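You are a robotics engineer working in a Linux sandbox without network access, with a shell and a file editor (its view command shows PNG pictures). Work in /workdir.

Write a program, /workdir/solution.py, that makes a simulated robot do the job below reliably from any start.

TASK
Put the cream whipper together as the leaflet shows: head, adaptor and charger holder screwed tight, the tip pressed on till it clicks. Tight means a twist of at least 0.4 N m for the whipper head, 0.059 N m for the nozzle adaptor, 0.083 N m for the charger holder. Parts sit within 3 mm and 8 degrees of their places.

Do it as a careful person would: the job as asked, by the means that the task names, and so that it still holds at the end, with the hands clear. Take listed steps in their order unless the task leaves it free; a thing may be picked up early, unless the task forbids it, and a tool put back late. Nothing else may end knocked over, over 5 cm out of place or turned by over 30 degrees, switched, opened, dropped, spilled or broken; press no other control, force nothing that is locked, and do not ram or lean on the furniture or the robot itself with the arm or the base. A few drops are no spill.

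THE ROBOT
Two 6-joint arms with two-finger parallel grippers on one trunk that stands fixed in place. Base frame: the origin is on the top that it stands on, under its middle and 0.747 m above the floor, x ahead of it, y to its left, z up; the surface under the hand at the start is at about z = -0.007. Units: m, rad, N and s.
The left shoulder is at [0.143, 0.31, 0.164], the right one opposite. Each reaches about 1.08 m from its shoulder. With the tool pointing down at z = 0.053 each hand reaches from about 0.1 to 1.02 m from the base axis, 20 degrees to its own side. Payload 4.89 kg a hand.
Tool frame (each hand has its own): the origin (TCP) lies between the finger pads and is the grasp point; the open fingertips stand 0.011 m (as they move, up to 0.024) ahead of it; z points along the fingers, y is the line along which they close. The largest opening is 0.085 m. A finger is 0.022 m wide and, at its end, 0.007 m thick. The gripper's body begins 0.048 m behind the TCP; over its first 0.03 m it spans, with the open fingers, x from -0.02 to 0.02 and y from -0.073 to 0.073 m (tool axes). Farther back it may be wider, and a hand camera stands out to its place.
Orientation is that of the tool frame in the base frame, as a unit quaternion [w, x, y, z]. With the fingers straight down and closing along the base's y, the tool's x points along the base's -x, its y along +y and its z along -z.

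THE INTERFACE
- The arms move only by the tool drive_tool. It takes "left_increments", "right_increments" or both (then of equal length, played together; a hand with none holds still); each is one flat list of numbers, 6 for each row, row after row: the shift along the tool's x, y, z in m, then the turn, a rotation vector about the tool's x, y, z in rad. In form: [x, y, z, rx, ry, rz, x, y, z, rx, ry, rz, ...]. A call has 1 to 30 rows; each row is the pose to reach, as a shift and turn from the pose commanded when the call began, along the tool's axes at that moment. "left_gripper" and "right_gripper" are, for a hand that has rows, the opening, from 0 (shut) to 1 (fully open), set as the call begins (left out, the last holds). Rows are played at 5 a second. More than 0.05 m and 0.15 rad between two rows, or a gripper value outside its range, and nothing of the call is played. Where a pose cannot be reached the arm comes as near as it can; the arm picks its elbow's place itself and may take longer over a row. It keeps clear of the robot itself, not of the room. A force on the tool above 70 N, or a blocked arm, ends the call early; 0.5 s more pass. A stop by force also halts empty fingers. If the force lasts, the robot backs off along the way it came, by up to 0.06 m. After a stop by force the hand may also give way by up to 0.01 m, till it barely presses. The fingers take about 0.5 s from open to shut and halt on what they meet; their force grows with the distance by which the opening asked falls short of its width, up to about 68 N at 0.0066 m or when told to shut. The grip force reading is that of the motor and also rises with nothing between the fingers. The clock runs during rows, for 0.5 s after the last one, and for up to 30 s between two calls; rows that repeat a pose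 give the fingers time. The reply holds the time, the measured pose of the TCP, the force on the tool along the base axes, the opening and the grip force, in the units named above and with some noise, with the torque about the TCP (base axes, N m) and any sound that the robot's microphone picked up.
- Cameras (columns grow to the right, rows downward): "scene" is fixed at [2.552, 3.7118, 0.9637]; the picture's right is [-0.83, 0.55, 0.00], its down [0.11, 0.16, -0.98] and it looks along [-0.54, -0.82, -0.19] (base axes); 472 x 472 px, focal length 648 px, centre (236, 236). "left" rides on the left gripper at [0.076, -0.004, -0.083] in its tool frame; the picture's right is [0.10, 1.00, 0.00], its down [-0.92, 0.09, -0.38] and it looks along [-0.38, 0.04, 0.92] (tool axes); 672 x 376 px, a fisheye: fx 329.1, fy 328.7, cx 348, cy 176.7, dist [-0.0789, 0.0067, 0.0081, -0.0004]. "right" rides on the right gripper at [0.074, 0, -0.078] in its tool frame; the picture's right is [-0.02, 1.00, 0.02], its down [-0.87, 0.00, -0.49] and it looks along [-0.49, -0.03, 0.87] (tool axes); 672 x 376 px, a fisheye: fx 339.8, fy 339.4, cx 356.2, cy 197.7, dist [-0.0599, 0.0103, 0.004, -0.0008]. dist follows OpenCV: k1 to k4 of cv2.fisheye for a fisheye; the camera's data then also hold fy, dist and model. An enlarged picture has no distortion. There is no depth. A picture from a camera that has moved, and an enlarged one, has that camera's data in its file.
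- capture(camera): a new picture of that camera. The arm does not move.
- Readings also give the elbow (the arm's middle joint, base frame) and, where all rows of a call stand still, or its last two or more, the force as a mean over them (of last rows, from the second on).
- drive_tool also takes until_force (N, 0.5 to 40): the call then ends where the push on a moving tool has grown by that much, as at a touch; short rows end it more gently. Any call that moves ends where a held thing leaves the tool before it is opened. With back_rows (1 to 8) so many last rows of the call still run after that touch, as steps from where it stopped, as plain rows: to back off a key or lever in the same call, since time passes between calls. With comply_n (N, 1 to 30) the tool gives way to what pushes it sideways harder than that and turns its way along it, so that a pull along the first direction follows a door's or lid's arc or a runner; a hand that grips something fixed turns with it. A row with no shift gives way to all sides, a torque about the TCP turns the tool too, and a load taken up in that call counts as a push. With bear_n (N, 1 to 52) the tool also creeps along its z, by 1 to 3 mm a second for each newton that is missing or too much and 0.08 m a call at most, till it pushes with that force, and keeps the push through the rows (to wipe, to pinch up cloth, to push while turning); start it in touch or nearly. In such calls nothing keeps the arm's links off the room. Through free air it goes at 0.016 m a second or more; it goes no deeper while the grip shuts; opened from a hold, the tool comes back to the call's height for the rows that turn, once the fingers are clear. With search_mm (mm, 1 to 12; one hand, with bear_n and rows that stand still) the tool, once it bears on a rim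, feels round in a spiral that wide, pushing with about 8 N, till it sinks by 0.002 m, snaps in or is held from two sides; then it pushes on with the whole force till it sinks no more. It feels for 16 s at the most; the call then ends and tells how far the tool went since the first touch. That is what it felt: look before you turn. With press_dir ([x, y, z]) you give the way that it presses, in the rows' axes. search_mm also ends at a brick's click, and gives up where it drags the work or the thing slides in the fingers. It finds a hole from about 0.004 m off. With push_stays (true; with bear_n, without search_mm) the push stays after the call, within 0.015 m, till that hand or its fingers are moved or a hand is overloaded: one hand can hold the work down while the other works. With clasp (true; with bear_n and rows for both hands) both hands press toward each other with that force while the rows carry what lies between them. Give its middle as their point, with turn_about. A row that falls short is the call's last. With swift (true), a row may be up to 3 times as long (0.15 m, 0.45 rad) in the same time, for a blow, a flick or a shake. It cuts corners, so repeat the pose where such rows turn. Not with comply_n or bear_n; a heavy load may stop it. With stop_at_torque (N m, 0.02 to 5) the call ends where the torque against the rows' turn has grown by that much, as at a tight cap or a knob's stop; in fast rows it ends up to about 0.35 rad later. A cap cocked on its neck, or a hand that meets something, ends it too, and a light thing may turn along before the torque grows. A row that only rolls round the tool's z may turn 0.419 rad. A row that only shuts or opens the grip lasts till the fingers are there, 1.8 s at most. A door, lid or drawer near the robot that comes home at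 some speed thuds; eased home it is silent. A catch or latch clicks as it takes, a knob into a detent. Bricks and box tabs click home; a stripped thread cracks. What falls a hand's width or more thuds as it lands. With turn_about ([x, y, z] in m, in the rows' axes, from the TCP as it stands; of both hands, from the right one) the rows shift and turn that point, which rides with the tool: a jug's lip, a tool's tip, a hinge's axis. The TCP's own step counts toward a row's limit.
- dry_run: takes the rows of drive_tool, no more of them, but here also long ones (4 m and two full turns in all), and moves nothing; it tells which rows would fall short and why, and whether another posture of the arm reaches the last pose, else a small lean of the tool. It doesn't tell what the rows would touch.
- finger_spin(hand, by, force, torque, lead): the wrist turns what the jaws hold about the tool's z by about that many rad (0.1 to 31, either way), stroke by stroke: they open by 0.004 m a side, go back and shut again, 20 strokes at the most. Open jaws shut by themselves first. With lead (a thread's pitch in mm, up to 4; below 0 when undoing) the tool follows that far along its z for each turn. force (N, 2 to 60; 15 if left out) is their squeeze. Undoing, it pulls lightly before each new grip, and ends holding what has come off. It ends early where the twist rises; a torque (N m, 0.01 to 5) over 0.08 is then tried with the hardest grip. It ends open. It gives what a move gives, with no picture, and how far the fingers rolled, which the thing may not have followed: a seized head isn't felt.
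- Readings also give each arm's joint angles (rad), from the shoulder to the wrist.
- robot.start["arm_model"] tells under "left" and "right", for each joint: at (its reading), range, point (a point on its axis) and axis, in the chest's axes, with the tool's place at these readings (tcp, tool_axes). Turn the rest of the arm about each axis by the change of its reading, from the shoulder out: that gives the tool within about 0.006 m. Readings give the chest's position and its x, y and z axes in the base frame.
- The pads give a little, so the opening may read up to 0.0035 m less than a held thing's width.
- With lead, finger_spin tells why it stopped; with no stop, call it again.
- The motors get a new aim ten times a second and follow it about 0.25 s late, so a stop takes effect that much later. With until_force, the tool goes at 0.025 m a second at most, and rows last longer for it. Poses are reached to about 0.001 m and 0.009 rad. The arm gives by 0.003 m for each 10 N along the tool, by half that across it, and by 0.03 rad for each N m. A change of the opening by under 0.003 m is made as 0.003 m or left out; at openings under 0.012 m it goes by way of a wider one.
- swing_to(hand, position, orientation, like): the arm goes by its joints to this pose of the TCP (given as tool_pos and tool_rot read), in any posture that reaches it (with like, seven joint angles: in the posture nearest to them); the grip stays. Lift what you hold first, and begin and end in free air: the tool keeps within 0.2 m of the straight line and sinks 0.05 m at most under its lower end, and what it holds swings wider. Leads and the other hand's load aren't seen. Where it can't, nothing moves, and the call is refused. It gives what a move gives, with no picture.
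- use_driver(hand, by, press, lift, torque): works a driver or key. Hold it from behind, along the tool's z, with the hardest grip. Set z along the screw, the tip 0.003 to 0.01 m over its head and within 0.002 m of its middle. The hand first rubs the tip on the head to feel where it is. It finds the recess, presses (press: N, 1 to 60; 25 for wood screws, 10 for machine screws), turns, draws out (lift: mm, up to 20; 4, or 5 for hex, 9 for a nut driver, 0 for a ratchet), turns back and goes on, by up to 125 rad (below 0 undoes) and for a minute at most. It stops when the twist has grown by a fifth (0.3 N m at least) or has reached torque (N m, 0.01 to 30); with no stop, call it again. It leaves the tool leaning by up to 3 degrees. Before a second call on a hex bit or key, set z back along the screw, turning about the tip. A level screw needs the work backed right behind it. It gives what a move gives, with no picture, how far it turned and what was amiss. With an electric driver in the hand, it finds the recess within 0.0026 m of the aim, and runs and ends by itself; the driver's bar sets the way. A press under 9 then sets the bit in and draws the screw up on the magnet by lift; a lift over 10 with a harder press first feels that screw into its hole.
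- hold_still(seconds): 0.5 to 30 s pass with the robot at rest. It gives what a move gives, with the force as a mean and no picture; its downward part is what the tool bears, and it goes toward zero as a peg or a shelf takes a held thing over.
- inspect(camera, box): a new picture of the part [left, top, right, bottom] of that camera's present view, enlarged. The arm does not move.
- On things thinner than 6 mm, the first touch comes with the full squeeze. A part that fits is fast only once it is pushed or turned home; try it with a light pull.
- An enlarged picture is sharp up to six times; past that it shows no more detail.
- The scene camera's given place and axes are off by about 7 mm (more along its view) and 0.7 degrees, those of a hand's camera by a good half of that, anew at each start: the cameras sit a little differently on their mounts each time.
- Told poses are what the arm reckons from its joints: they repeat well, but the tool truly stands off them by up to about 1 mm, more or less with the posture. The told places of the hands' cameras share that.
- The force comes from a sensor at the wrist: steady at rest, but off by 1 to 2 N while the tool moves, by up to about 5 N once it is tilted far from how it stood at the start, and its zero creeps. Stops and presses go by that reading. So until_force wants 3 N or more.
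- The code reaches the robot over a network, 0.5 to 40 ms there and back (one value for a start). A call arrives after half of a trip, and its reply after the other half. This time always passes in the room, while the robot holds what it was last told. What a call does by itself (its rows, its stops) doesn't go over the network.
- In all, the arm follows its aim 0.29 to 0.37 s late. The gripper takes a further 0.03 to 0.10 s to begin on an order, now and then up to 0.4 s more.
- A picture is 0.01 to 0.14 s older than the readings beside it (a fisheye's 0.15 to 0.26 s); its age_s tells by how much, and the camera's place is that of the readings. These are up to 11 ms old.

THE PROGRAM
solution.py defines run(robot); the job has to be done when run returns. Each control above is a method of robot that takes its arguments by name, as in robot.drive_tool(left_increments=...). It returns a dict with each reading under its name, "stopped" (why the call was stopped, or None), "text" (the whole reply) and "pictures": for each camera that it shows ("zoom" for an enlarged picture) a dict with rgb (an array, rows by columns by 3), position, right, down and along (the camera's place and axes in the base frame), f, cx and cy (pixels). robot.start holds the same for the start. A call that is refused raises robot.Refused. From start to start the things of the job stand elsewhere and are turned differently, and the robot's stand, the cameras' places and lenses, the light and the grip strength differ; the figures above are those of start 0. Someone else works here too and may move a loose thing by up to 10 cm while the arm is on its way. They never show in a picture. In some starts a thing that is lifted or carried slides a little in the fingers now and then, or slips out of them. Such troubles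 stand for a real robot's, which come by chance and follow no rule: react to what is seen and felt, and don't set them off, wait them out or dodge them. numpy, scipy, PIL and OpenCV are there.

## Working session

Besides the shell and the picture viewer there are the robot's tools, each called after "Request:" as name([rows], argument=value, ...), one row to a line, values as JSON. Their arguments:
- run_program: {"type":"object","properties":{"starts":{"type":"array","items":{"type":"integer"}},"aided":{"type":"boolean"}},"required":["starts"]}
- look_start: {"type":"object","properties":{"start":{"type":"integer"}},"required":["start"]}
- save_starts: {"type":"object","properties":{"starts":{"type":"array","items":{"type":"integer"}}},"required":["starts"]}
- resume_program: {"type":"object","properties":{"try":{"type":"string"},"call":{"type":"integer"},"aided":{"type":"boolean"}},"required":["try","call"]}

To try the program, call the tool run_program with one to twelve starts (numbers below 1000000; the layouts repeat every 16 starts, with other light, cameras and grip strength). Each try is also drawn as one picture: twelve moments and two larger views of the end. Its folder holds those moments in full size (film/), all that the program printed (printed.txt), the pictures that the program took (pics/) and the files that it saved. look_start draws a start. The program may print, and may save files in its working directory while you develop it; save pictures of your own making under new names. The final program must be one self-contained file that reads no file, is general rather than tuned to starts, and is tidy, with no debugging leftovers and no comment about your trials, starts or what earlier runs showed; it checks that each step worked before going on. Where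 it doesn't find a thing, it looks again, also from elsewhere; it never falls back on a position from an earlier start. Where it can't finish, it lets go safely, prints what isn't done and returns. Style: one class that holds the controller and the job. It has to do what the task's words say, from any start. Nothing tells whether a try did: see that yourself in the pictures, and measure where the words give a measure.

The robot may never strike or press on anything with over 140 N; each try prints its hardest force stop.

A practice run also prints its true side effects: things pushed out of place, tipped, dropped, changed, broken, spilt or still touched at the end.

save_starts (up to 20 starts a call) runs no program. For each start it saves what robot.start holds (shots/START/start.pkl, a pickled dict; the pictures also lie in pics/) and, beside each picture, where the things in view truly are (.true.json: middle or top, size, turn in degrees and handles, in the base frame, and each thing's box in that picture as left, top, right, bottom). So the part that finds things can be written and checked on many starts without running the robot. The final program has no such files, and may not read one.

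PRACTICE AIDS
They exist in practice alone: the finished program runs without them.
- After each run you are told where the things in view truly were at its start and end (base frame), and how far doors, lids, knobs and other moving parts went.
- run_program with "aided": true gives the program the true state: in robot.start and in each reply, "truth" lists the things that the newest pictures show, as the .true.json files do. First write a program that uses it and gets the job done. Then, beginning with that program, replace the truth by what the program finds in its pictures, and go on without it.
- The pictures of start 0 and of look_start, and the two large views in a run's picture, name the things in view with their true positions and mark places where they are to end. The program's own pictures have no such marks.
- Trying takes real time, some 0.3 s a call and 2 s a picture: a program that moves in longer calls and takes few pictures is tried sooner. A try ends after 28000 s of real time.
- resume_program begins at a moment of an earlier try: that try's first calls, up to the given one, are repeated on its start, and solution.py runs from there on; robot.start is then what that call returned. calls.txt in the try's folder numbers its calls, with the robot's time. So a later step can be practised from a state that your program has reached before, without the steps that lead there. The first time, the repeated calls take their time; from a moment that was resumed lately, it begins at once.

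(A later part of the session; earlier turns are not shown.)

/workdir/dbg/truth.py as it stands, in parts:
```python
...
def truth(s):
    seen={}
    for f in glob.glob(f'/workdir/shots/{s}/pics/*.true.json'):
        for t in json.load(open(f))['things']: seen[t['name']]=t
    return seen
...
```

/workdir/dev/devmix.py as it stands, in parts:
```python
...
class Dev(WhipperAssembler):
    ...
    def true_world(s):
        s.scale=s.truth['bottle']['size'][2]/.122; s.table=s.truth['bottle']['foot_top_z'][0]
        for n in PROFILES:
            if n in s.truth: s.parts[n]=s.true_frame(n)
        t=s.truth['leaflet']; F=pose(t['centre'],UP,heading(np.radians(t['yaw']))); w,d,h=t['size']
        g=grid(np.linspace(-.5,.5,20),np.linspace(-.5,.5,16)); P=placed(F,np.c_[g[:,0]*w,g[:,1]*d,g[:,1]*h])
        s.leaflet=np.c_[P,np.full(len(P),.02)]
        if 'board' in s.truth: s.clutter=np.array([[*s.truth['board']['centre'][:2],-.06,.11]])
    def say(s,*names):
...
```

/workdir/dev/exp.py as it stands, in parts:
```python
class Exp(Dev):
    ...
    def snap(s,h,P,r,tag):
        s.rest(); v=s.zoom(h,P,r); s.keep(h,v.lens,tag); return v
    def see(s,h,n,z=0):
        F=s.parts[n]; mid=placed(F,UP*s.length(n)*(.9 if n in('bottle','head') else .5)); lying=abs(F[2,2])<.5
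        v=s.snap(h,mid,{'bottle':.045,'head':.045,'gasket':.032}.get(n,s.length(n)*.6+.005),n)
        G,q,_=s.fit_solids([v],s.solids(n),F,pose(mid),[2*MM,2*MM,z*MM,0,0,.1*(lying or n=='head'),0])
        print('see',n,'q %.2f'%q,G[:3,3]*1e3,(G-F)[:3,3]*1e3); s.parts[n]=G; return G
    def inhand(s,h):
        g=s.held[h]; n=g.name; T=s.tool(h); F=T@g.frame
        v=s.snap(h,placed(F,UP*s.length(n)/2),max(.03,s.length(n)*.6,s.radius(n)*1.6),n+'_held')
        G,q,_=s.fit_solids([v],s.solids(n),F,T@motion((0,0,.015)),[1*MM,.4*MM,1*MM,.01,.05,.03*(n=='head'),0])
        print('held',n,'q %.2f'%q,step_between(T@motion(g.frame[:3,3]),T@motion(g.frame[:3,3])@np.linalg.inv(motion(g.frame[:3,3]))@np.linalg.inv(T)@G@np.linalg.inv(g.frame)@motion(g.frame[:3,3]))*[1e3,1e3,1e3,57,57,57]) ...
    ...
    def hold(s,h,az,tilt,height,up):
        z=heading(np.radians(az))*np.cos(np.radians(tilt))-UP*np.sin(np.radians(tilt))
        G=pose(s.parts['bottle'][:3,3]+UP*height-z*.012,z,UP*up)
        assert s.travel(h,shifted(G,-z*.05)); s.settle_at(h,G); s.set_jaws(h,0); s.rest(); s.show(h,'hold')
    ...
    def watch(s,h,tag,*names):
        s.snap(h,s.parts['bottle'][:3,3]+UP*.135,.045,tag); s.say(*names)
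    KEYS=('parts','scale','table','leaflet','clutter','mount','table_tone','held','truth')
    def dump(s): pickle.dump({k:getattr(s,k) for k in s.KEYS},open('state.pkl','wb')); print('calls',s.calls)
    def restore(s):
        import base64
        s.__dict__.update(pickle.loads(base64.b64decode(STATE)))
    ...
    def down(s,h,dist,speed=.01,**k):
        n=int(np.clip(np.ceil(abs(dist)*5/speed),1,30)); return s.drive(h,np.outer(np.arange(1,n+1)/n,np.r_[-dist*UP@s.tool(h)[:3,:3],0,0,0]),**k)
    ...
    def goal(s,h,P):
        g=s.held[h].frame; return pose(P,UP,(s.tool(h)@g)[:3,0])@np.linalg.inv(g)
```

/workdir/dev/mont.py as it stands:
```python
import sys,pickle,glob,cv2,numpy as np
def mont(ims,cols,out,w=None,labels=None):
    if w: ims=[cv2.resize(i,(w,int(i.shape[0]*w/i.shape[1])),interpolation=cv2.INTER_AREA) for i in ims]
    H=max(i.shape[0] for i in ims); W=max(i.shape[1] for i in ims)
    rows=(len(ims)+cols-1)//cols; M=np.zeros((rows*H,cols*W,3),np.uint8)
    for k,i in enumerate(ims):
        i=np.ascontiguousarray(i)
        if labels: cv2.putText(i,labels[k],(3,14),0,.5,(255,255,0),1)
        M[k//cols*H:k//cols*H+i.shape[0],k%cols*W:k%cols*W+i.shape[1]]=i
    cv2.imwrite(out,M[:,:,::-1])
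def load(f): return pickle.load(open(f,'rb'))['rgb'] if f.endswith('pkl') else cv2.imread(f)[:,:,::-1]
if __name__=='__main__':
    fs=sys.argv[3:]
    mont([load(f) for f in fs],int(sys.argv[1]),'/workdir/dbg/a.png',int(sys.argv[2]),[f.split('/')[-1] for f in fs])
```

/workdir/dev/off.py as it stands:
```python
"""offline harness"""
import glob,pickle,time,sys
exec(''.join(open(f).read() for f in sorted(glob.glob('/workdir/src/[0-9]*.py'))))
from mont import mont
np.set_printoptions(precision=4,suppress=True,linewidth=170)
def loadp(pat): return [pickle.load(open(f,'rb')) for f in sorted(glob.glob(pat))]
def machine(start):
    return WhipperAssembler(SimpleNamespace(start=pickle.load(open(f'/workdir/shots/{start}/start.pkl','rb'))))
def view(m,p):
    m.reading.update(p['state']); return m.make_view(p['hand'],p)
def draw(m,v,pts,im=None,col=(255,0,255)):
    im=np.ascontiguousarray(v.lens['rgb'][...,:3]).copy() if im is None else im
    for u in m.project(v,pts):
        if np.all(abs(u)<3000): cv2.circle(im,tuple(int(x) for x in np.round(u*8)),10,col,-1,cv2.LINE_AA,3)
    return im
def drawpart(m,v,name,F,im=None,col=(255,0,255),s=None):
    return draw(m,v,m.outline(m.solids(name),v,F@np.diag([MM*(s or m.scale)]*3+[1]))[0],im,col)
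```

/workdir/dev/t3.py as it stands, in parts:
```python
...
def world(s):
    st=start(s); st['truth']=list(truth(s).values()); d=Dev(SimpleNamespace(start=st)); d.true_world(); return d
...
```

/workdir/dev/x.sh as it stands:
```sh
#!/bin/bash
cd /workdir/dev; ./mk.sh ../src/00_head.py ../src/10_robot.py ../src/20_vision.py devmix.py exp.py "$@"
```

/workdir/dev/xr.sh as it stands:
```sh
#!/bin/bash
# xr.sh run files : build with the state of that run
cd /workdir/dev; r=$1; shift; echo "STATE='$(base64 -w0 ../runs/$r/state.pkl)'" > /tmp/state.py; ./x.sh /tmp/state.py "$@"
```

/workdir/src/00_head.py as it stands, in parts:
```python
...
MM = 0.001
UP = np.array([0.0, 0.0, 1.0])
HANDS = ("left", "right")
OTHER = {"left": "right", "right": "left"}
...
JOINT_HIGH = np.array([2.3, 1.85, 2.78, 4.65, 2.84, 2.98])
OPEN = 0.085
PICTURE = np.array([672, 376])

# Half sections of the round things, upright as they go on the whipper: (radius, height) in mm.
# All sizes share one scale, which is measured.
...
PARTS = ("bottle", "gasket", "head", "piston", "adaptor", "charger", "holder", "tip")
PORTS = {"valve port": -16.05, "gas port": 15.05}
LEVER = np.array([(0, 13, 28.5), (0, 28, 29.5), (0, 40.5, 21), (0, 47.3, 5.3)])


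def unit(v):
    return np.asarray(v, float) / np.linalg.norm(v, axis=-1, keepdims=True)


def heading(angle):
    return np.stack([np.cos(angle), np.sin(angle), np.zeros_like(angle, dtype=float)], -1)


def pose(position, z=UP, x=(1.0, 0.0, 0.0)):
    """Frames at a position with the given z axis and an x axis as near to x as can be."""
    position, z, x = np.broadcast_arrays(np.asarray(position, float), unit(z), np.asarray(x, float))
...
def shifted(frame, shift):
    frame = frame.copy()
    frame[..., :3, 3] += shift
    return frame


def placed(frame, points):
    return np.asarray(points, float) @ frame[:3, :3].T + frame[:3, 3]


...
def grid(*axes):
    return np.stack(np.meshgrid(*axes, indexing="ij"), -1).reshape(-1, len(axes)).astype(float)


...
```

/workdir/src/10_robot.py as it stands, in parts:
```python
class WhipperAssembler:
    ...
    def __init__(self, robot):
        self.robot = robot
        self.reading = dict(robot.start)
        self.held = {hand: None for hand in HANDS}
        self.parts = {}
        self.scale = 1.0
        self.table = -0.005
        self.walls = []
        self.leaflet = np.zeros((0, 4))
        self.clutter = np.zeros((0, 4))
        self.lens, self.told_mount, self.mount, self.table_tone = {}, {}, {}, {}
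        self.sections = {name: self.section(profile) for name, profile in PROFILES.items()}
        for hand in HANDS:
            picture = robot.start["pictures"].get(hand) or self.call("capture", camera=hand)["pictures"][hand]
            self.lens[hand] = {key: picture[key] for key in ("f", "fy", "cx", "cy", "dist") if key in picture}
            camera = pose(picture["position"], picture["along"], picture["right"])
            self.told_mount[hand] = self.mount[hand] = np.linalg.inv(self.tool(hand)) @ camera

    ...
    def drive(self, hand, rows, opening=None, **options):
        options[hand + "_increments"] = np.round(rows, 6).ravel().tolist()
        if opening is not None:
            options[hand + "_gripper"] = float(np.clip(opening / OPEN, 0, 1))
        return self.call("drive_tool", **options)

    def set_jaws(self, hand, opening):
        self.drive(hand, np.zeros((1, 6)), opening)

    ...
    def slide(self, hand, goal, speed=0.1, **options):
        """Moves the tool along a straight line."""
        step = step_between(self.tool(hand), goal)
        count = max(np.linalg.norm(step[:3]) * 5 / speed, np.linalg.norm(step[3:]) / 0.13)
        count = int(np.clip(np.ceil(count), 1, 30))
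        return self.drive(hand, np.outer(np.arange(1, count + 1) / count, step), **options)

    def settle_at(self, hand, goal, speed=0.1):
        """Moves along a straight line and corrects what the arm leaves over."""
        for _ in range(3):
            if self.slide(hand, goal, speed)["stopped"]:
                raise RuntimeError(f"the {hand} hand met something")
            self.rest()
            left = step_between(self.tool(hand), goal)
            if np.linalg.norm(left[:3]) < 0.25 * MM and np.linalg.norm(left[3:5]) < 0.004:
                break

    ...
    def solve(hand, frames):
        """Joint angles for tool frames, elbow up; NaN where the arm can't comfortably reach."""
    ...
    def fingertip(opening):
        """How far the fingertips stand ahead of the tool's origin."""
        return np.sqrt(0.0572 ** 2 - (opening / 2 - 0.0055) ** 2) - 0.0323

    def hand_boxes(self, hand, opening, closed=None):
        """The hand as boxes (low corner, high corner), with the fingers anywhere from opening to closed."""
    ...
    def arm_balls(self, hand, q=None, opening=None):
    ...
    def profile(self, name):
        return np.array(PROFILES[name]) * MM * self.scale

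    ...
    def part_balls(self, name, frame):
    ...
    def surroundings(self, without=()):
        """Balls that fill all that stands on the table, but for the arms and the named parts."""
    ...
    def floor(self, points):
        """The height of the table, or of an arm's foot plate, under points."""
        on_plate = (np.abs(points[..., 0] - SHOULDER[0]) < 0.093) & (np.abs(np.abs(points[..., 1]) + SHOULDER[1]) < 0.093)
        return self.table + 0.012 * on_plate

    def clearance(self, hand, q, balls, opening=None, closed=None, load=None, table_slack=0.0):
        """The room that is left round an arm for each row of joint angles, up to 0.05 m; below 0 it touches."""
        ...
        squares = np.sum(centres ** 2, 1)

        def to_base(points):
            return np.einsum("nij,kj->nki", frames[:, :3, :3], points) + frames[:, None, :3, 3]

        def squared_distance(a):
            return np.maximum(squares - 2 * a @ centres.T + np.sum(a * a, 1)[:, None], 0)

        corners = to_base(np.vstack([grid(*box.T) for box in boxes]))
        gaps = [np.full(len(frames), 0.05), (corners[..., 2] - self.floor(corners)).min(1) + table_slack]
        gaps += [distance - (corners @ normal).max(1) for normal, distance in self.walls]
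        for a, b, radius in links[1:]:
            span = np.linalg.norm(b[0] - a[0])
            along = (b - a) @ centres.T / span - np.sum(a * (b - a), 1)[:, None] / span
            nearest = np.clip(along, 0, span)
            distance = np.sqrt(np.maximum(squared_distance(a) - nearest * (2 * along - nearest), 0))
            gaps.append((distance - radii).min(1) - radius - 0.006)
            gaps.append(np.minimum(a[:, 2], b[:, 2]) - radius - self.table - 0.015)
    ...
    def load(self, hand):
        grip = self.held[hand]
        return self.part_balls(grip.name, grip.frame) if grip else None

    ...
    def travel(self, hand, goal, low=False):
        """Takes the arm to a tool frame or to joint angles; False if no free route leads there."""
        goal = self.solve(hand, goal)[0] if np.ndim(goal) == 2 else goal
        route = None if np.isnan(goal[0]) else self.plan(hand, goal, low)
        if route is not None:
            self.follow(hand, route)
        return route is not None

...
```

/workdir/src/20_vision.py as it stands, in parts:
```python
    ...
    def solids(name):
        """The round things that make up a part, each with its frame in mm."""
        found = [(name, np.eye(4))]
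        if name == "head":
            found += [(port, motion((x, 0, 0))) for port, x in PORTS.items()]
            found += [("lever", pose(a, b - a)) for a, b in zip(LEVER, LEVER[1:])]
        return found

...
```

```bash
cd /workdir/src; python3 - <<'E'
s=open('00_head.py').read()
s=s.replace('''LEVER = np.array([(0, 13, 28.5), (0, 28, 29.5), (0, 40.5, 21), (0, 47.3, 5.3)])
''','''LEVER = np.array([(0, 13, 28.5), (0, 28, 29.5), (0, 40.5, 21), (0, 47.3, 5.3)])

# Heights on a part in mm: the lowest that the fingertips may come, and the band that the pads can hold.
GRIPS = {"bottle": (77, 70, 96), "gasket": (5.2, 3, 9.4), "head": (6, 0, 23.5), "piston": (13, 10, 20.7),
         "adaptor": (13, 1, 28), "charger": (34, 20, 51.5), "holder": (44, 30, 64), "tip": (17, 20, 33)}

# What a part goes on, and in mm from that: its axis' offset, and the heights of its foot where it
# can first touch, where it rests by itself, and where it is home.
SEATS = {"gasket": ("bottle", 0, 122, 120, 115.5), "head": ("bottle", 0, 125, 119, 110.7),
         "piston": ("head", -16.05, 39.7, 29.6, 29.6), "adaptor": ("head", -16.05, 51.3, 37, 28),
         "charger": ("head", 15.05, 37.8, 25.6, 25.6), "holder": ("head", 15.05, 86.6, 35, 27),
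         "tip": ("head", -16.05, 66, 62, 57)}
''')
open('00_head.py','w').write(s)
s=open('10_robot.py').read()
s=s.replace('''(corners[..., 2] - self.floor(corners)).min(1) + table_slack]''','''(corners[..., 2] - self.floor(corners) + slack).min(1)]''')
s=s.replace('''        corners = to_base(np.vstack([grid(*box.T) for box in boxes]))
''','''        corners = np.vstack([grid(*box.T) for box in boxes])
        slack, corners = table_slack * (corners[:, 2] > 0), to_base(corners)
''')
s=s.replace('''    def settle_at(self, hand, goal, speed=0.1):''','''    def lower(self, hand, distance, speed=0.1, **options):
        return self.slide(hand, shifted(self.tool(hand), -UP * distance), speed, **options)

    def touch(self, hand, distance, speed=0.012):
        """Lowers the tool until it meets something; tells whether it did."""
        return bool(self.lower(hand, distance, speed, until_force=4)["stopped"])

    def press(self, hand, force, rows=8, **options):
        """Bears straight down."""
        way = (-UP @ self.tool(hand)[:3, :3]).tolist()
        return self.drive(hand, np.zeros((rows, 6)), bear_n=force, press_dir=way, **options)

    def align(self, hand, goal, tolerance=0.35 * MM):
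        """Moves along a straight line and takes out what the arm leaves over sideways."""
        if self.slide(hand, goal)["stopped"]:
            raise RuntimeError(f"the {hand} hand was stopped")
        for _ in range(6):
            tool = self.tool(hand)
            miss = (goal - tool)[:3, 3] * [1, 1, 0]
            if np.linalg.norm(miss) < tolerance:
                break
            self.drive(hand, [np.r_[0.7 * miss @ tool[:3, :3], 0, 0, 0]] * 2)
            tolerance += 0.04 * MM

    def settle_at(self, hand, goal, speed=0.1):''')
open('10_robot.py','w').write(s)
E
cat > 40_handle.py <<'E'

    # ------------------------------------------------------------------ choosing grips and places

    def room(self, hand, frames, balls, opening, closed=None):
        return self.clearance(hand, self.solve(hand, frames), balls, opening, closed, table_slack=0.01)

    def grips(self, name):
        """Tool frames that take a part as it lies, the kind of each grip, and how good it is."""
        frame, axis = self.parts[name], self.parts[name][:3, 2]
        lowest, first, last = np.array(GRIPS[name]) * MM * self.scale
        radius = self.radius(name)
        tip = self.fingertip(2 * radius)
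        kinds = grid(np.radians(np.arange(0, 360, 15)), np.linspace(lowest, last, 5))
        kind, roll = grid(np.arange(len(kinds)), np.radians(np.arange(0, 360, 15))).T
        kind, roll = kind.astype(int), roll[:, None]
        lean, height = kinds[kind, :1], kinds[kind, 1:]
        level = frame[:3, 0] if abs(axis[2]) > 0.7 else unit(np.cross(axis, UP))
        across = np.cos(roll) * level + np.sin(roll) * np.cross(axis, level)
        inward = np.cross(axis, across)
        along = np.sin(lean) * inward - np.cos(lean) * axis
        front = frame[:3, 3] + height * axis + 9 * MM * np.sin(lean) * inward
        keep = (along[:, 2] < -0.33) & (np.abs(across[:, 2]) < (0.55 if name == "head" else 0.2))
        if name == "head":
            keep &= np.abs(across @ frame[:3, 1]) < 0.75
        tools, kind = pose(front - tip * along, along, np.cross(across, along))[keep], kind[keep]
        corners = grid([-0.011, 0.011], [-radius - 0.016, radius + 0.016], [tip])
        bottom = (tools[:, 2, :3] @ corners.T).min(1) + tools[:, 2, 3]
        tools = shifted(tools, UP * np.maximum(self.lowest_point(name, frame) + 1.5 * MM - bottom, 0)[:, None])

        def in_tools(points):
            return np.einsum("nji,nkj->nki", tools[:, :3, :3], points - tools[:, None, :3, 3])

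        line = in_tools(placed(frame, np.linspace(first, last, 30)[:, None] * UP))
        on_pad = (np.abs(line[..., 0]) < 0.011) & (line[..., 2] < tip - MM) & (line[..., 2] > tip - 0.037)
        contact = on_pad.mean(1) * (last - first)
        balls = self.part_balls(name, frame)
        local = in_tools(balls[:, :3])
        on_palm = np.any((np.abs(local[..., 0]) < 0.02 + balls[:, 3]) & (local[..., 2] - balls[:, 3] < -0.046), 1)
        merit = (np.minimum(contact / min(last - first, 0.018), 1) - 0.5 * (1 + tools[:, 2, 2])
                 - np.abs(tools[:, 2, 1]) + 0.3 * np.minimum(tools[:, :3, 0] @ axis, 0))
        if name == "head":
            merit -= 0.3 * np.abs(tools[:, :3, 1] @ frame[:3, 1])
        keep = (contact > min(5 * MM, 0.4 * (last - first))) & ~on_palm
        return tools[keep], kind[keep], merit[keep]

    def lowest_point(self, name, frame):
        heights = []
        for solid, local in self.solids(name):
            axis, foot = frame[:3, :3] @ local[:3, 2], placed(frame, local[:3, 3] * MM * self.scale)
            heights.append(foot[2] + np.min(self.profile(solid) @ [-np.hypot(*axis[:2]), axis[2]]))
        return min(heights)

    def free_grips(self, hand, name, balls):
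        """Of each kind of grip the best one for which there is room, best first: (score, kind, tool frame)."""
        tools, kinds, merit = self.grips(name)
        width = 2 * self.radius(name)
        room = np.minimum(self.room(hand, tools, balls, width + JAW_PLAY, width),
                          self.room(hand, shifted(tools, UP * self.hover(name)), balls, width + 2 * JAW_PLAY))
        roll = np.abs(np.nan_to_num(self.solve(hand, tools)[:, 5]))
        score = merit + np.minimum(room, 0.01) * 100 - 0.05 * roll + self.random.normal(size=len(tools)) * self.variety
        best = {}
        for i in np.argsort(-score):
            if room[i] > 0.001:
                best.setdefault(kinds[i], (score[i], kinds[i], tools[i]))
        return list(best.values())

    def hover(self, name):
        """How far above its grip the hand waits to look at a part."""
        return 0.07 if name in ("bottle", "head") else 0.05

    def seat(self, name, stage):
        """Where a part's foot is when it can first touch (stage 0), rests by itself (1) or is home (2)."""
        base, offset, *heights = SEATS[name]
        return placed(self.parts[base], np.array([offset, 0, heights[stage]]) * MM * self.scale)

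    def choose_transfer(self, hand, name, other_arm):
        """The best way for a hand to take a part and to hold it on its seat: (score, pick, place) or None."""
        balls = np.vstack([self.surroundings([name]), other_arm])
        at_seat = np.vstack([self.surroundings([name, "bottle"]), other_arm]) if name == "gasket" else balls
        seats = pose(self.seat(name, 1), UP, heading(np.radians(np.arange(0, 360, 10))))
        lift, width = self.seat(name, 0) - self.seat(name, 1) + UP * 0.02, 2 * self.radius(name)
        best = None
        for score, kind, pick in self.free_grips(hand, name, balls):
            if best and score + 1 < best[0] + 0.1:
                break
            if name in ("gasket", "head") and kind != 0:
                continue
            places = seats @ np.linalg.inv(self.parts[name]) @ pick
            q = self.solve(hand, places)
            room = np.minimum(self.room(hand, places, at_seat, width + JAW_PLAY, width),
                              self.room(hand, shifted(places, lift), balls, width + JAW_PLAY))
            effort = np.abs(q - self.solve(hand, pick)).max(1) + np.abs(q[:, 4] - np.pi / 2)
            total = np.where(room > 0.001, score + np.minimum(room, 0.01) * 100 - 0.08 * effort, -np.inf)
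            if total.max() > (best[0] if best else -np.inf):
                best = total.max(), pick, places[np.argmax(total)]
        return best

    def holds(self, hand, site):
        """Frames in which a hand can steady the bottle at a site and leave the other room to work, best first."""
        balls = self.surroundings(self.fitted)
        styles = np.array([(0, 0.072, 1), (0.14, 0.062, 1), (0.42, 0.075, -1)])
        style, bearing = grid(np.arange(len(styles)), np.radians(np.arange(0, 360, 10))).T
        tilt, height, camera_side = styles[style.astype(int)].T[..., None]
        along = heading(bearing) * np.cos(tilt) - UP * np.sin(tilt)
        frames = pose(site + UP * height - along * 0.012, along, UP * camera_side)
        room = np.minimum(self.room(hand, frames, balls, OPEN, 2 * self.radius("bottle")),
                          self.room(hand, shifted(frames, -along * STAND_OFF), balls, OPEN))
        turning = pose(site + UP * 0.14 * self.scale, -UP, heading(np.radians(np.arange(0, 360, 15))))
        turning = self.solve(OTHER[hand], np.concatenate([turning, shifted(turning, UP * 0.09)]))
        turning = turning[~np.isnan(turning[:, 0])]
        if len(turning) < 42 or self.clearance(OTHER[hand], turning, balls, OPEN).min() < 0.006:
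            return []
        found = []
        for frame, gap in zip(frames[room > 0.004], room[room > 0.004]):
            arm = self.arm_balls(hand, self.solve(hand, frame), 2 * self.radius("bottle"))
            gap = min(gap, self.clearance(OTHER[hand], turning, arm, 0.075).min())
            if gap > 0.004:
                found.append((min(gap, 0.012) + 0.004 * frame[2, 0], frame))
        return [frame for _, frame in sorted(found, key=lambda item: -item[0])]
E
python3 - <<'E'
s=open('/workdir/src/00_head.py').read()
s=s.replace('OPEN = 0.085\n','OPEN = 0.085\nJAW_PLAY = 0.012\nSTAND_OFF = 0.055\n')
open('/workdir/src/00_head.py','w').write(s)
s=open('/workdir/src/10_robot.py').read()
s=s.replace('''        self.parts = {}
''','''        self.parts = {}
        self.fitted = ["bottle"]
        self.random = np.random.default_rng(0)
        self.variety = 0.0
''')
open('/workdir/src/10_robot.py','w').write(s)
E
cd ../dev; cat > t4.py <<'E'
__name__='x'; exec(open('t3.py').read())
for s in map(int,sys.argv[1:]):
    d=world(s); B=d.parts['bottle'][:3,3]
    for helper in HANDS:
        t=time.time(); H=d.holds(helper,B); print(s,B[:2].round(2),helper,len(H),'%.1fs'%(time.time()-t))
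        if not H: continue
        arm=d.arm_balls(helper,d.solve(helper,H[0]),.057); out=[]
        for n in PARTS[1:]:
            if n not in d.parts: continue
            t=time.time(); r=d.choose_transfer(OTHER[helper],n,arm)
            out.append(f'{n} '+(f'{r[0]:.2f} t{np.degrees(np.arccos(-r[1][2,2])):.0f} p{np.degrees(np.arccos(-r[2][2,2]))*np.sign(r[2][2,0]):.0f}' if r else 'NONE')+' %.1fs'%(time.time()-t))
        print('    ',' | '.join(out))
E
python3 t4.py $(seq 0 15)
```

```text
0 [0.24 0.25] left 0 0.1s
0 [0.24 0.25] right 0 0.0s
1 [0.2  0.16] left 0 0.1s
1 [0.2  0.16] right 9 0.1s
     gasket NONE 0.3s | head 2.67 t0 p0 0.1s | piston NONE 0.3s | adaptor NONE 0.0s | charger 2.93 t0 p0 0.3s | holder NONE 0.2s | tip 2.80 t0 p90 0.0s
2 [ 0.17 -0.05] left 0 0.1s
2 [ 0.17 -0.05] right 3 0.1s
     gasket 2.46 t0 p0 0.2s | head 2.74 t0 p0 0.1s | piston 1.75 t0 p0 0.5s | adaptor NONE 0.0s | charger 2.91 t30 p30 0.2s | holder 2.48 t45 p-45 0.1s | tip NONE 0.0s
3 [ 0.23 -0.32] left 0 0.0s
3 [ 0.23 -0.32] right 0 0.2s
4 [0.49 0.05] left 0 0.1s
4 [0.49 0.05] right 0 0.1s
5 [ 0.55 -0.27] left 0 0.0s
5 [ 0.55 -0.27] right 9 0.2s
     gasket NONE 0.2s | head 2.80 t0 p0 0.1s | piston 1.42 t60 p60 0.3s | adaptor 2.56 t15 p75 0.1s | charger 2.95 t0 p0 0.2s | holder 2.75 t15 p75 0.1s | tip NONE 0.0s
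6 [ 0.2  -0.38] left 0 0.0s
6 [ 0.2  -0.38] right 0 0.1s
7 [ 0.23 -0.26] left 0 0.0s
7 [ 0.23 -0.26] right 0 0.1s
8 [0.4  0.24] left 5 0.1s
     gasket 2.42 t0 p0 0.2s | head 2.74 t0 p0 0.1s | piston 1.79 t0 p0 0.6s | adaptor NONE 0.0s | charger 2.95 t0 p0 0.2s | holder 2.41 t15 p-75 0.0s | tip NONE 0.0s
8 [0.4  0.24] right 0 0.0s
9 [ 0.32 -0.28] left 0 0.0s
9 [ 0.32 -0.28] right 0 0.1s
10 [ 0.32 -0.26] left 0 0.0s
10 [ 0.32 -0.26] right 0 0.1s
11 [ 0.38 -0.52] left 0 0.0s
11 [ 0.38 -0.52] right 0 0.0s
12 [ 0.2  -0.04] left 0 0.1s
12 [ 0.2  -0.04] right 1 0.1s
     gasket NONE 0.2s | head NONE 0.3s | piston NONE 0.4s | adaptor NONE 0.0s | charger NONE 0.0s | holder NONE 0.1s | tip NONE 0.0s
13 [ 0.32 -0.37] left 0 0.0s
13 [ 0.32 -0.37] right 0 0.2s
14 [ 0.22 -0.39] left 0 0.0s
14 [ 0.22 -0.39] right 0 0.0s
15 [ 0.25 -0.03] left 0 0.1s
15 [ 0.25 -0.03] right 0 0.1s
```

```bash
cd /workdir/dev; cat > top.py <<'E'
__name__='x'; exec(open('t3.py').read())
COL=dict(bottle=(90,90,90),gasket=(0,0,255),head=(150,150,150),piston=(255,0,0),adaptor=(200,160,0),charger=(0,180,220),holder=(0,0,0),tip=(255,0,255))
K=300
def uv(p): return (int((0.7-p[1])*K),int((0.85-p[0])*K))
def top(d,extra=()):
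    im=np.full((int(1.05*K),int(1.4*K),3),255,np.uint8)
    for b in d.surroundings(PARTS): cv2.circle(im,uv(b),int(b[3]*K),(210,210,190),-1)
    for y in (-.42,.42): cv2.circle(im,uv((.06,y)),int(.07*K),(150,200,255),-1)
    for B in extra:
        for b in B: cv2.circle(im,uv(b),int(b[3]*K),(100,255,100),1)
    for n,F in d.parts.items():
        for b in d.part_balls(n,F): cv2.circle(im,uv(b),max(1,int(b[3]*K)),COL[n],-1)
    return im
E
cat > t5.py <<'E'
exec(open('top.py').read())
ims=[]
for s in range(16):
    d=world(s); im=top(d)
    for p in grid(np.arange(.1,.7,.06),np.arange(-.48,.5,.06),[d.table]):
        for h,c,o in (('left',(0,160,0),.008),('right',(255,128,0),-.008)):
            n=len(d.holds(h,p))
            if n: cv2.circle(im,uv(p+[0,o,0]),1+(n>3)+(n>12),c,-1)
    ims.append(im)
mont(ims,4,'/workdir/dbg/a.png',None,[str(i) for i in range(16)])
E
time python3 t5.py
```

```text
real	4m38.434s
user	4m33.871s
sys	0m0.354s
```

View /workdir/dbg/a.png

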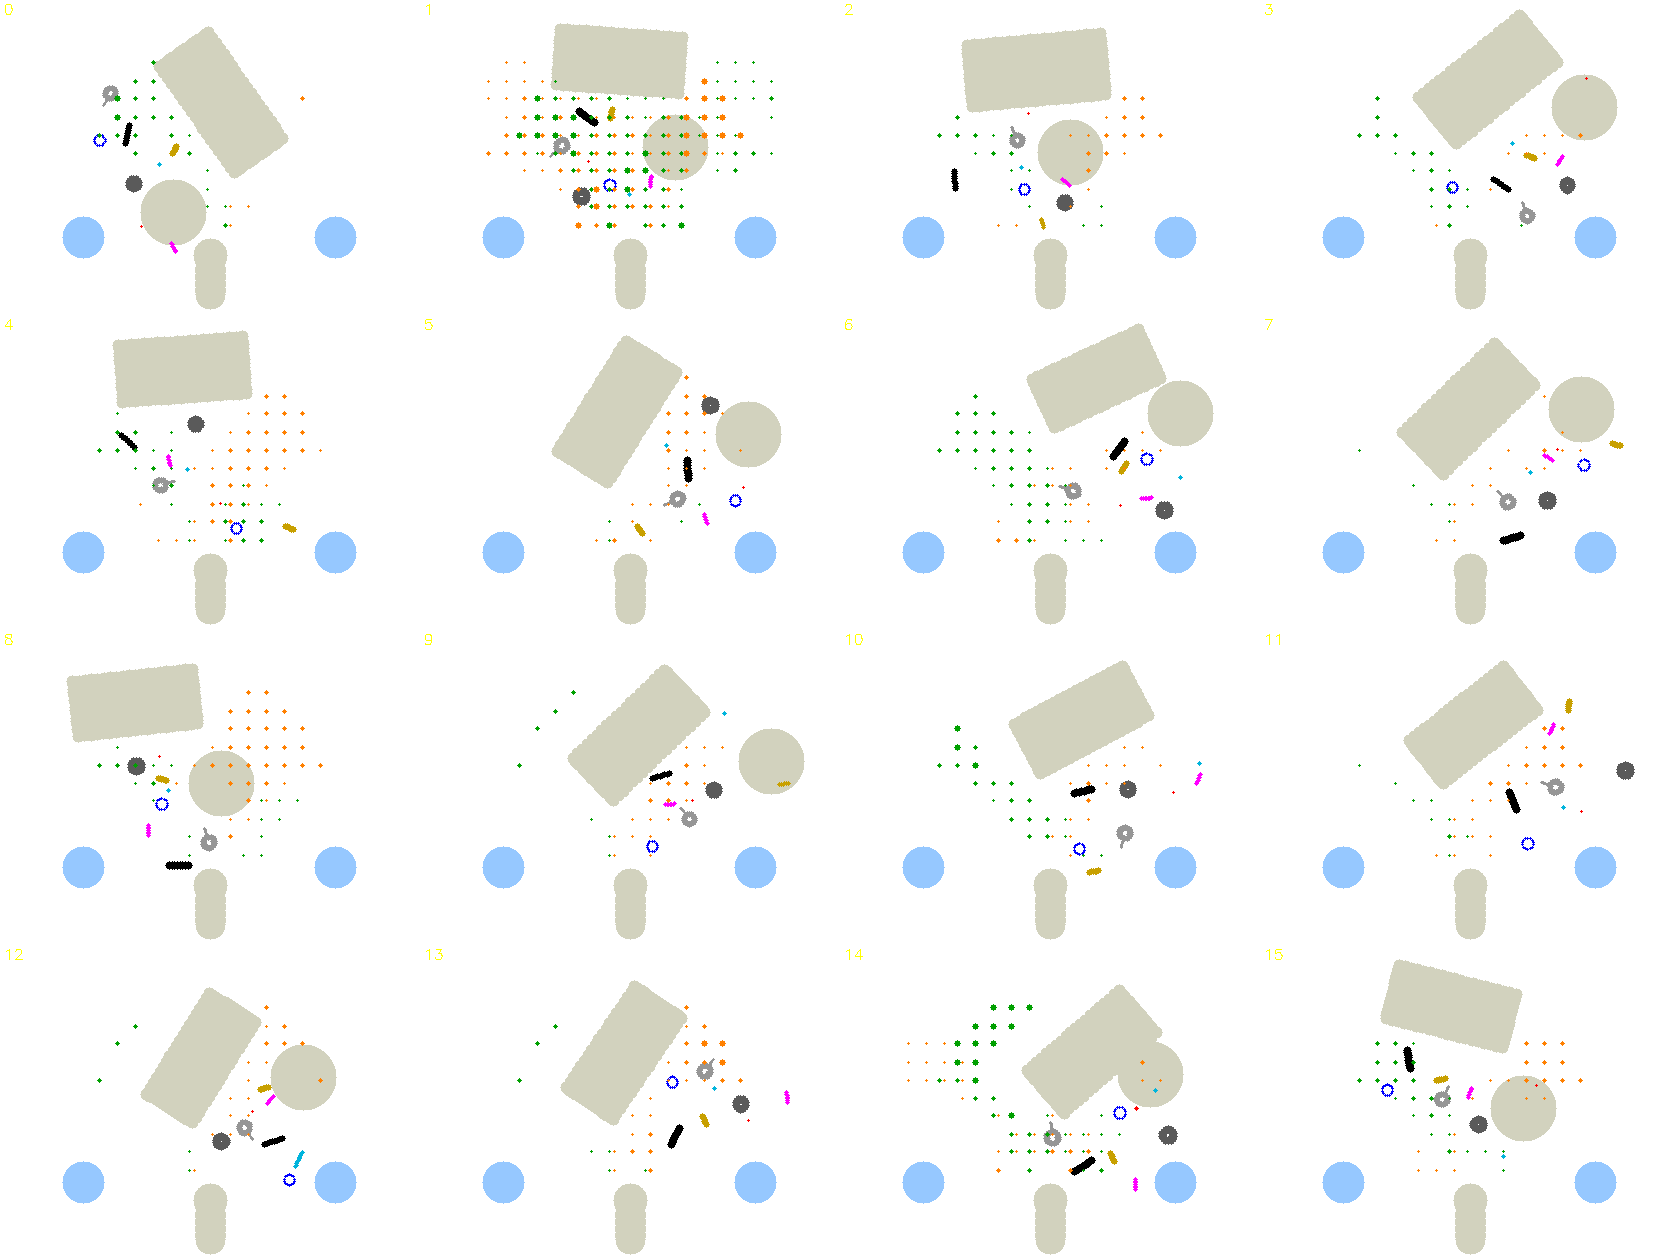

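```bash
cd /workdir/dev; cat > t6.py <<'E'
exec(open('top.py').read())
d=world(4); hand='left'
for site in ([.25,.05,d.table],[.35,-.1,d.table]):
  site=np.array(site); balls=d.surroundings(PARTS)
  for tilt,height,cs in [(0, 0.072, 1), (0.14, 0.062, 1), (.28,.05,1),(0.42, 0.075, -1)]:
    bearing=np.radians(np.arange(-180,60,10))
    along = heading(bearing) * np.cos(tilt) - UP * np.sin(tilt)
    frames = pose(site + UP * height - along * 0.012, along, UP * cs)
    r=d.room(hand, frames, balls, OPEN, .057); q=d.solve(hand,frames)
    turning = pose(site + UP * 0.14 * d.scale, -UP, heading(np.radians(np.arange(0, 360, 15))))
    tq=d.solve('right',turning); tq=tq[~np.isnan(tq[:,0])]
    print(site,tilt,[(int(round(np.degrees(b))),int(x*1e3),int(1e3*d.clearance('right',tq,d.arm_balls(hand,qq,.057),.075).min())) for b,x,qq in zip(bearing,r,q) if not np.isnan(qq[0])])
print(d.scale,d.hand_boxes('left',.075))
E
python3 t6.py
```

```text
[ 0.25   0.05  -0.002] 0 [(-180, 15, -5), (-170, 14, 15), (-160, 15, 14), (-150, 15, 14), (-140, 14, 15), (-130, 15, 14), (-120, 15, 14), (-110, 14, 15), (30, -41, -40), (40, -28, -44), (50, -17, -42)]
[ 0.25   0.05  -0.002] 0.14 [(-180, 20, 0), (-170, 20, 1), (-160, 20, 0), (-150, 20, 0), (-140, 20, 1), (-130, 20, 0), (-120, 20, 0), (-110, 20, 1), (-10, -74, -32), (30, -39, -45), (40, -37, -50), (50, -20, -48)]
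[ 0.25   0.05  -0.002] 0.28 [(-180, 22, -14), (-170, 22, -14), (-160, 22, -14), (-150, 22, -14), (-140, 22, -14), (-130, 22, -14), (-120, 22, -14), (-110, 22, -14), (-10, -37, -17), (0, -39, -14), (20, -43, -18), (30, -35, -48), (40, -26, -53), (50, -23, -53)]
[ 0.25   0.05  -0.002] 0.42 [(-180, 14, -1), (-170, 14, -1), (-160, 14, -1), (-150, 14, -1), (-140, 14, -1), (-130, 14, -1), (-120, 14, -1), (-110, 14, -1), (-30, 12, -3), (-20, 14, -1), (-10, 5, -1), (0, -27, -1), (10, -44, -1), (20, -24, -39), (30, -13, -54), (40, 8, -54), (50, 14, -52)]
[ 0.35  -0.1   -0.002] 0 [(-180, -56, 14), (-170, -55, 15), (-160, -46, 14), (-150, -34, 14), (-140, -14, 15), (-130, 10, 14), (40, -44, -47), (50, -37, -53)]
[ 0.35  -0.1   -0.002] 0.14 [(-180, -38, 0), (-170, -37, 1), (-160, -28, 0), (-150, -16, 0), (-140, 3, 1), (-130, 20, 0), (-90, -74, 0), (-80, -78, 1), (-10, -77, 0), (0, -71, 0), (40, -39, -48), (50, -33, -53)]
[ 0.35  -0.1   -0.002] 0.28 [(-180, -16, -14), (-170, -15, -14), (-160, -8, -14), (-150, 4, -14), (-140, 22, -14), (-130, 22, -14), (-120, 22, -14), (-100, -8, -14), (-90, -36, -14), (-80, -46, -14), (-70, -51, -14), (-20, -49, -14), (-10, -44, -14), (0, -29, -14), (10, -16, -14), (30, -11, -30), (40, -39, -53), (50, -28, -53)]
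[ 0.35  -0.1   -0.002] 0.42 [(-180, 14, -1), (-170, 14, -1), (-160, 14, -1), (-150, 14, -1), (-140, 14, -1), (-130, 14, -1), (-120, 14, -1), (-110, 14, -1), (-100, 14, -1), (-90, 14, -1), (-80, 14, -1), (-70, 14, -1), (-60, 11, -1), (-50, 10, -1), (-40, 10, -1), (-30, 12, -1), (-20, 12, -1), (-10, -4, -1), (0, -9, -1), (10, -6, -1), (20, -6, -10), (30, 2, -51), (40, 4, -54), (50, 14, -54)]
1.0081967213114753 [[[-0.011   0.0375 -0.0229]
  [ 0.011   0.045   0.0151]]

 [[-0.008   0.0375 -0.0229]
  [ 0.008   0.0515  0.0111]]

 [[-0.0135  0.0375 -0.0399]
  [ 0.0135  0.0685 -0.0259]]

 [[-0.0195  0.0405 -0.0499]
  [ 0.0195  0.0535 -0.0229]]

 [[-0.011  -0.045  -0.0229]
  [ 0.011  -0.0375  0.0151]]

 [[-0.008  -0.0515 -0.0229]
  [ 0.008  -0.0375  0.0111]]

 [[-0.0135 -0.0685 -0.0399]
  [ 0.0135 -0.0375 -0.0259]]

 [[-0.0195 -0.0535 -0.0499]
  [ 0.0195 -0.0405 -0.0229]]

 [[-0.02   -0.074  -0.1   ]
  [ 0.02    0.074  -0.048 ]]

 [[-0.038  -0.044  -0.13  ]
  [ 0.038   0.044  -0.1   ]]

 [[-0.056  -0.018  -0.124 ]
  [-0.03    0.018  -0.085 ]]

 [[ 0.0695 -0.0154 -0.1124]
  [ 0.1055  0.0206 -0.0764]]]
```

```bash
cd /workdir/dev; python3 - <<'E'
s=open('devmix.py').read()
s=s.replace("""s.clutter=np.array([[*s.truth['board']['centre'][:2],-.06,.11]])""","""
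            t=s.truth['board']; w,d,h=t['size']; P=placed(pose(t['centre'],UP,heading(np.radians(t['yaw']))),grid(np.linspace(-1,1,14)*(w/2-.006),np.linspace(-1,1,6)*(d/2-.006),[0])); s.clutter=np.c_[P,np.full(len(P),.009)]""")
open('devmix.py','w').write(s)
E
cat > t6.py <<'E'
exec(open('top.py').read())
d=world(2); st=pickle.load(open('/workdir/runs/021_start18/state.pkl','rb')); d.parts=st['parts']; d.parts['charger']=pose([.2915,.0945,-.006])
z=heading(np.radians(110)); Hd=pose(d.parts['bottle'][:3,3]+UP*.072-z*.012,z,UP); arm=d.arm_balls('right',d.solve('right',Hd),.057)
for name in ('adaptor','tip','holder'):
  hand='left'; balls=np.vstack([d.surroundings([name]),arm]); w=2*d.radius(name)
  fg=d.free_grips(hand,name,balls); print(name,len(d.grips(name)[0]),len(fg))
  seats = pose(d.seat(name, 1), UP, heading(np.radians(np.arange(0, 360, 10))))
  for sc,k,p in fg[:12]:
    pl=seats@np.linalg.inv(d.parts[name])@p
    print('%.2f'%sc,k//5*15,k%5,' '.join('.' if x<-.9 else str(int(x*1e3)) for x in d.room(hand,pl,balls,w+.012,w)))
E
python3 t6.py
```

```text
adaptor 80 2
1.41 90 0 0 0 1 1 1 1 . . . . . . . . . . . . . . -44 -35 -26 -62 -106 -104 -89 -44 -65 -92 -46 -16 -16 -13 -3 -2
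1.36 90 1 2 2 3 3 3 3 . . . . . . . . . . . . . . -44 -35 -26 -63 -106 -104 -89 -46 -66 -93 -46 -16 -16 -13 0 0
tip 60 0
holder 84 17
1.69 285 2 24 27 29 28 27 26 . . 29 27 26 26 27 29 0 -39 -80 -78 . -87 -24 7 -4 -31 -66 -96 . . . . . . . . . 17
1.69 285 1 21 23 24 23 22 21 . . 24 22 21 22 23 24 0 -38 -78 -75 . -87 -24 7 -7 -31 -67 -101 . . . . . . . . . 12
1.69 285 0 17 18 19 19 17 16 . . 20 17 16 17 18 20 -1 -39 -76 -76 . -84 -23 7 -10 -32 -68 -105 . . . . . . . . . 8
1.67 300 1 21 23 25 27 29 30 31 33 34 32 31 30 28 26 4 -35 -77 -79 -83 -77 -54 -7 1 -14 -46 -77 -107 -88 . . . . . 22 21 21
1.67 300 0 16 18 20 23 24 26 27 28 29 28 26 25 24 22 3 -35 -77 -83 -79 -81 -56 -7 1 -15 -48 -77 -108 -87 . . . . . 17 16 16
1.64 315 0 17 18 20 22 24 26 28 29 30 29 27 25 23 21 13 -18 -41 -44 -50 -48 -40 -13 9 -5 -23 -54 -78 -88 -60 . . . 24 21 19 18
1.61 300 2 26 27 29 31 33 35 36 37 38 36 35 34 32 30 5 -35 -75 -80 -87 -80 -53 -7 1 -14 -44 -77 -106 -88 . . . . . 27 26 25
1.60 330 0 20 19 20 22 24 26 27 29 30 28 26 25 23 21 20 19 13 3 -2 -3 0 9 27 19 5 -13 -28 -35 -31 . . . 27 25 22 21
1.58 315 1 22 23 24 26 28 30 31 33 34 32 31 29 27 25 13 -18 -41 -43 -49 -46 -40 -12 11 -2 -22 -52 -79 -90 -61 . . . 28 25 24 22
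1.51 285 3 28 32 33 33 32 31 . . 33 32 31 31 32 33 0 -39 -80 -80 . -85 -24 7 0 -31 -64 -92 . . . . . . . . . 22
1.42 330 1 24 24 25 27 28 30 31 32 33 32 30 29 27 26 25 24 13 3 -1 -2 0 10 27 19 6 -11 -28 -36 -31 . . . 31 29 27 25
1.36 300 3 31 32 34 36 37 39 40 41 42 41 39 38 37 35 5 -34 -73 -82 -88 -82 -54 -6 2 -14 -41 -77 -102 -89 . . . . . 31 31 30
```

```bash
cd /workdir/dev; cat >> exp.py <<'E'
    def bring(s,h,n):
        r=s.choose_transfer(h,n,s.arm_balls(OTHER[h])); _,pick,place=r; w=2*s.radius(n); print('transfer',n,r[0],np.degrees(np.arccos(-pick[2,2])),np.degrees(np.arccos(-place[2,2])),place[2,0])
        grip=np.linalg.inv(pick)@s.parts[n]; s.set_jaws(h,w+2*JAW_PLAY); assert s.travel(h,shifted(pick,UP*s.hover(n)))
        pick=s.see(h,n)@np.linalg.inv(grip); s.set_jaws(h,w+JAW_PLAY); s.slide(h,pick,.025,until_force=6); s.set_jaws(h,0)
        s.held[h]=SimpleNamespace(name=n,frame=np.linalg.inv(s.tool(h))@s.parts[n],carried=True); s.lower(h,-.05); s.inhand(h)
        assert s.travel(h,shifted(place,s.seat(n,0)-s.seat(n,1)+UP*.02)); s.inhand(h)
        s.align(h,s.goal(h,s.seat(n,0)+UP*.004)); s.snap(h,s.seat(n,0),.05,'w'); s.watch(OTHER[h],'a0',n)
        s.touch(h,(s.seat(n,0)-s.seat(n,2))[2]+.006); print('foot',s.bottom(h)-s.parts['head'][:3,3],s.bottom(h)-s.seat(n,1)); s.watch(OTHER[h],'a1',n)
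    def regrip(s,h,n,tipz):
        w=2*s.radius(n); s.set_jaws(h,w+JAW_PLAY); s.held[h]=None; s.parts[n]=pose(s.seat(n,1)); s.watch(OTHER[h],'a2',n); s.lower(h,-.04)
        F=pose(s.seat(n,1)+UP*(tipz+s.fingertip(w)),-UP,heading(np.radians(np.arange(0,360,15)))); G=s.best(h,F,[n,'piston','charger'],w+JAW_PLAY,w)
        assert s.travel(h,shifted(G,UP*.04)); s.align(h,shifted(G,UP*.01)); s.lower(h,.01); s.set_jaws(h,0); s.watch(OTHER[h],'a3',n)
E
sed -i "s/s.parts\['bottle'\]\[:3,3\]+UP\*.135,.045,tag/s.parts['bottle'][:3,3]+UP*.155,.05,tag/" exp.py
cat > e17.py <<'E'
def run(robot):
    d=Exp(robot); d.restore(); W,H='left','right'; p=dict(d.parts); d.true_world(); d.parts=p
    d.parts['charger']=pose([.2915,.0945,-.006])
    d.bring(W,'adaptor'); d.regrip(W,'adaptor',.014)
    d.dump()
E
./xr.sh 021_start18 e17.py
```

```text
(no output)
```

Request:
resume_program(try="runs/021_start18", call=209, aided=true)

```text
start 18: the program crashed; ended at 268 s after 2 calls; force stops 0; side effects: whipper bottle is still touched; picture: runs/023_start18/film.png
truly, at the start (base frame, m): whipper bottle middle [0.174, -0.05, 0.055], turned 169.0 degrees; head gasket middle [0.218, 0.086, -0.001], turned 171.0 degrees; valve piston middle [0.472, 0.073, 0.005], turned -18.0 degrees; gas charger middle [0.291, 0.095, 0.024], turned -32.0 degrees; whipper head middle [0.392, 0.113, 0.014], turned -67.0 degrees; charger holder middle [0.251, 0.317, 0.006], turned 2.0 degrees; piping tip middle [0.243, -0.054, 0.002], turned 50.0 degrees; leaflet middle [0.616, 0.045, 0.135], turned -85.0 degrees; grey drying board middle [0.341, -0.067, 0.001], turned -56.0 degrees
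truly, at the end (base frame, m): whipper bottle middle [0.174, -0.05, 0.055], turned 167.0 degrees; valve piston middle [0.177, -0.035, 0.144], turned -78.0 degrees; gas charger middle [0.291, 0.095, 0.024], turned -32.0 degrees; whipper head middle [0.185, -0.053, 0.124], turned -101.0 degrees; nozzle adaptor middle [0.106, 0.025, 0.003], turned -166.0 degrees; charger holder middle [0.251, 0.317, 0.006], turned 2.0 degrees; piping tip middle [0.243, -0.054, 0.002], turned 50.0 degrees; grey drying board middle [0.341, -0.067, 0.001], turned -56.0 degrees; leaflet middle [0.616, 0.045, 0.135], turned -85.0 degrees
Traceback (most recent call last):
  File "solution.py", line 891, in run
    d.bring(W,'adaptor'); d.regrip(W,'adaptor',.014)
    ~~~~~~~^^^^^^^^^^^^^
  File "solution.py", line 876, in bring
    r=s.choose_transfer(h,n,s.arm_balls(OTHER[h])); _,pick,place=r; w=2*s.radius(n); print('transfer',n,r[0],np.degrees(np.arccos(-pick[2,2])),np.degrees(np.arccos(-place[2,2])),place[2,0])
      ^^^^^^^^^^^^^^^^^
AttributeError: 'Exp' object has no attribute 'choose_transfer'
```

```bash
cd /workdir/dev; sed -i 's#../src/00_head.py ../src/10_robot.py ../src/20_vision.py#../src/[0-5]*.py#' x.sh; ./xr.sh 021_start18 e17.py
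```

```text
(no output)
```

Request:
resume_program(try="runs/021_start18", call=209, aided=true)

```text
start 18: the program ran to its end; ended at 321 s after 45 calls; force stops 0; side effects: whipper bottle is still touched; whipper adaptor is still touched; picture: runs/024_start18/film.png
truly, at the start (base frame, m): whipper bottle middle [0.174, -0.05, 0.055], turned 169.0 degrees; head gasket middle [0.218, 0.086, -0.001], turned 171.0 degrees; valve piston middle [0.472, 0.073, 0.005], turned -18.0 degrees; gas charger middle [0.291, 0.095, 0.024], turned -32.0 degrees; whipper head middle [0.392, 0.113, 0.014], turned -67.0 degrees; charger holder middle [0.251, 0.317, 0.006], turned 2.0 degrees; piping tip middle [0.243, -0.054, 0.002], turned 50.0 degrees; leaflet middle [0.616, 0.045, 0.135], turned -85.0 degrees; grey drying board middle [0.341, -0.067, 0.001], turned -56.0 degrees
truly, at the end (base frame, m): whipper bottle middle [0.174, -0.05, 0.055], turned 167.0 degrees; valve piston middle [0.177, -0.034, 0.144], turned -78.0 degrees; gas charger middle [0.291, 0.095, 0.024], turned -32.0 degrees; whipper head middle [0.185, -0.052, 0.124], turned -102.0 degrees; nozzle adaptor middle [0.177, -0.034, 0.155], turned 40.0 degrees; charger holder middle [0.251, 0.317, 0.006], turned 2.0 degrees; piping tip middle [0.243, -0.054, 0.002], turned 50.0 degrees; grey drying board middle [0.341, -0.067, 0.001], turned -56.0 degrees; leaflet middle [0.616, 0.045, 0.135], turned -85.0 degrees
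transfer adaptor 1.4963711406093285 0.0 90.0 0.9999999999999999
  #3 drive_tool {'left_gripper': 0.5058823529411763} [] L [0.1763, -0.0353, 0.1919] F [0.2, 0.4, -0.1] M [-0.06, 0.04, 0.0] w 0.0437 0.2 q6 -0.024
see adaptor q 0.34 [86.7611 19.3752  3.    ] [-0.8032 -1.0282  0.    ]
  #8 drive_tool {'left_gripper': 0.36470588235294116} [] L [0.104, 0.024, 0.07] F [0.3, 0.2, 0.8] M [-0.02, 0.05, 0.03] w 0.0315 0.0 q6 -1.782
  #9 drive_tool {'until_force': 6} [] L [0.1034, 0.0236, 0.0185] F [0.4, 0.2, 1.1] M [-0.02, 0.07, 0.01] w 0.0315 0.0 q6 -1.768
  #10 drive_tool {'left_gripper': 0.0} [] L [0.1033, 0.0236, 0.0185] F [0.6, 0.4, 1.0] M [-0.02, 0.13, 0.01] w 0.0192 56.4 q6 -1.768
held adaptor q 0.39 [-0.0966  0.6091  1.1205 -0.0131  0.2675 -0.    ]
held adaptor q 0.36 [ 0.2761  0.2742  0.0708 -0.0151  0.0361  0.    ]
align 1 [0.0297 0.2804 1.086 ]
   TRUE adaptor [0.179, -0.035, 0.179] yaw 21.0 tilt 0 [0.16, 0.198]
  #24 drive_tool {'until_force': 4} ["stopped in row 10 (left hand): the force on the tool changed by as much as was asked; the commanded pose now lies on the row's line, as far along as the tool got"] L [0.1927, -0.0298, 0.1595] F [1.3, -0.8, 1.0] M [-0.04, 0.14, -0.16] w 0.0189 56.5 q6 -0.003
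foot [0.0033 0.0155 0.0376] [-0.0002 -0.0002  0.0006]
   TRUE adaptor [0.178, -0.035, 0.162] yaw 21.0 tilt 0 [0.143, 0.181]
  #27 drive_tool {'left_gripper': 0.36470588235294116} [] L [0.1927, -0.0298, 0.1595] F [1.3, -0.4, 0.1] M [-0.03, 0.13, -0.17] w 0.0308 0.0 q6 -0.003
   TRUE adaptor [0.177, -0.034, 0.155] yaw 40.0 tilt 0 [0.137, 0.174]
clear 0.011224808374566277
align 7 [0.7688 0.9254 0.0723]
  #43 drive_tool {'left_gripper': 0.0} [] L [0.1772, -0.0346, 0.1816] F [0.1, -0.7, 0.6] M [0.01, 0.14, 0.02] w 0.0189 55.9 q6 -0.017
   TRUE adaptor [0.177, -0.034, 0.155] yaw 40.0 tilt 0 [0.137, 0.174]
calls 45
```

```bash
cd /workdir; python3 dev/mont.py 4 330 runs/024_start18/p0*.pkl; tail -1 runs/024_start18/calls.txt
```

```text
254 320.6 s inspect
```

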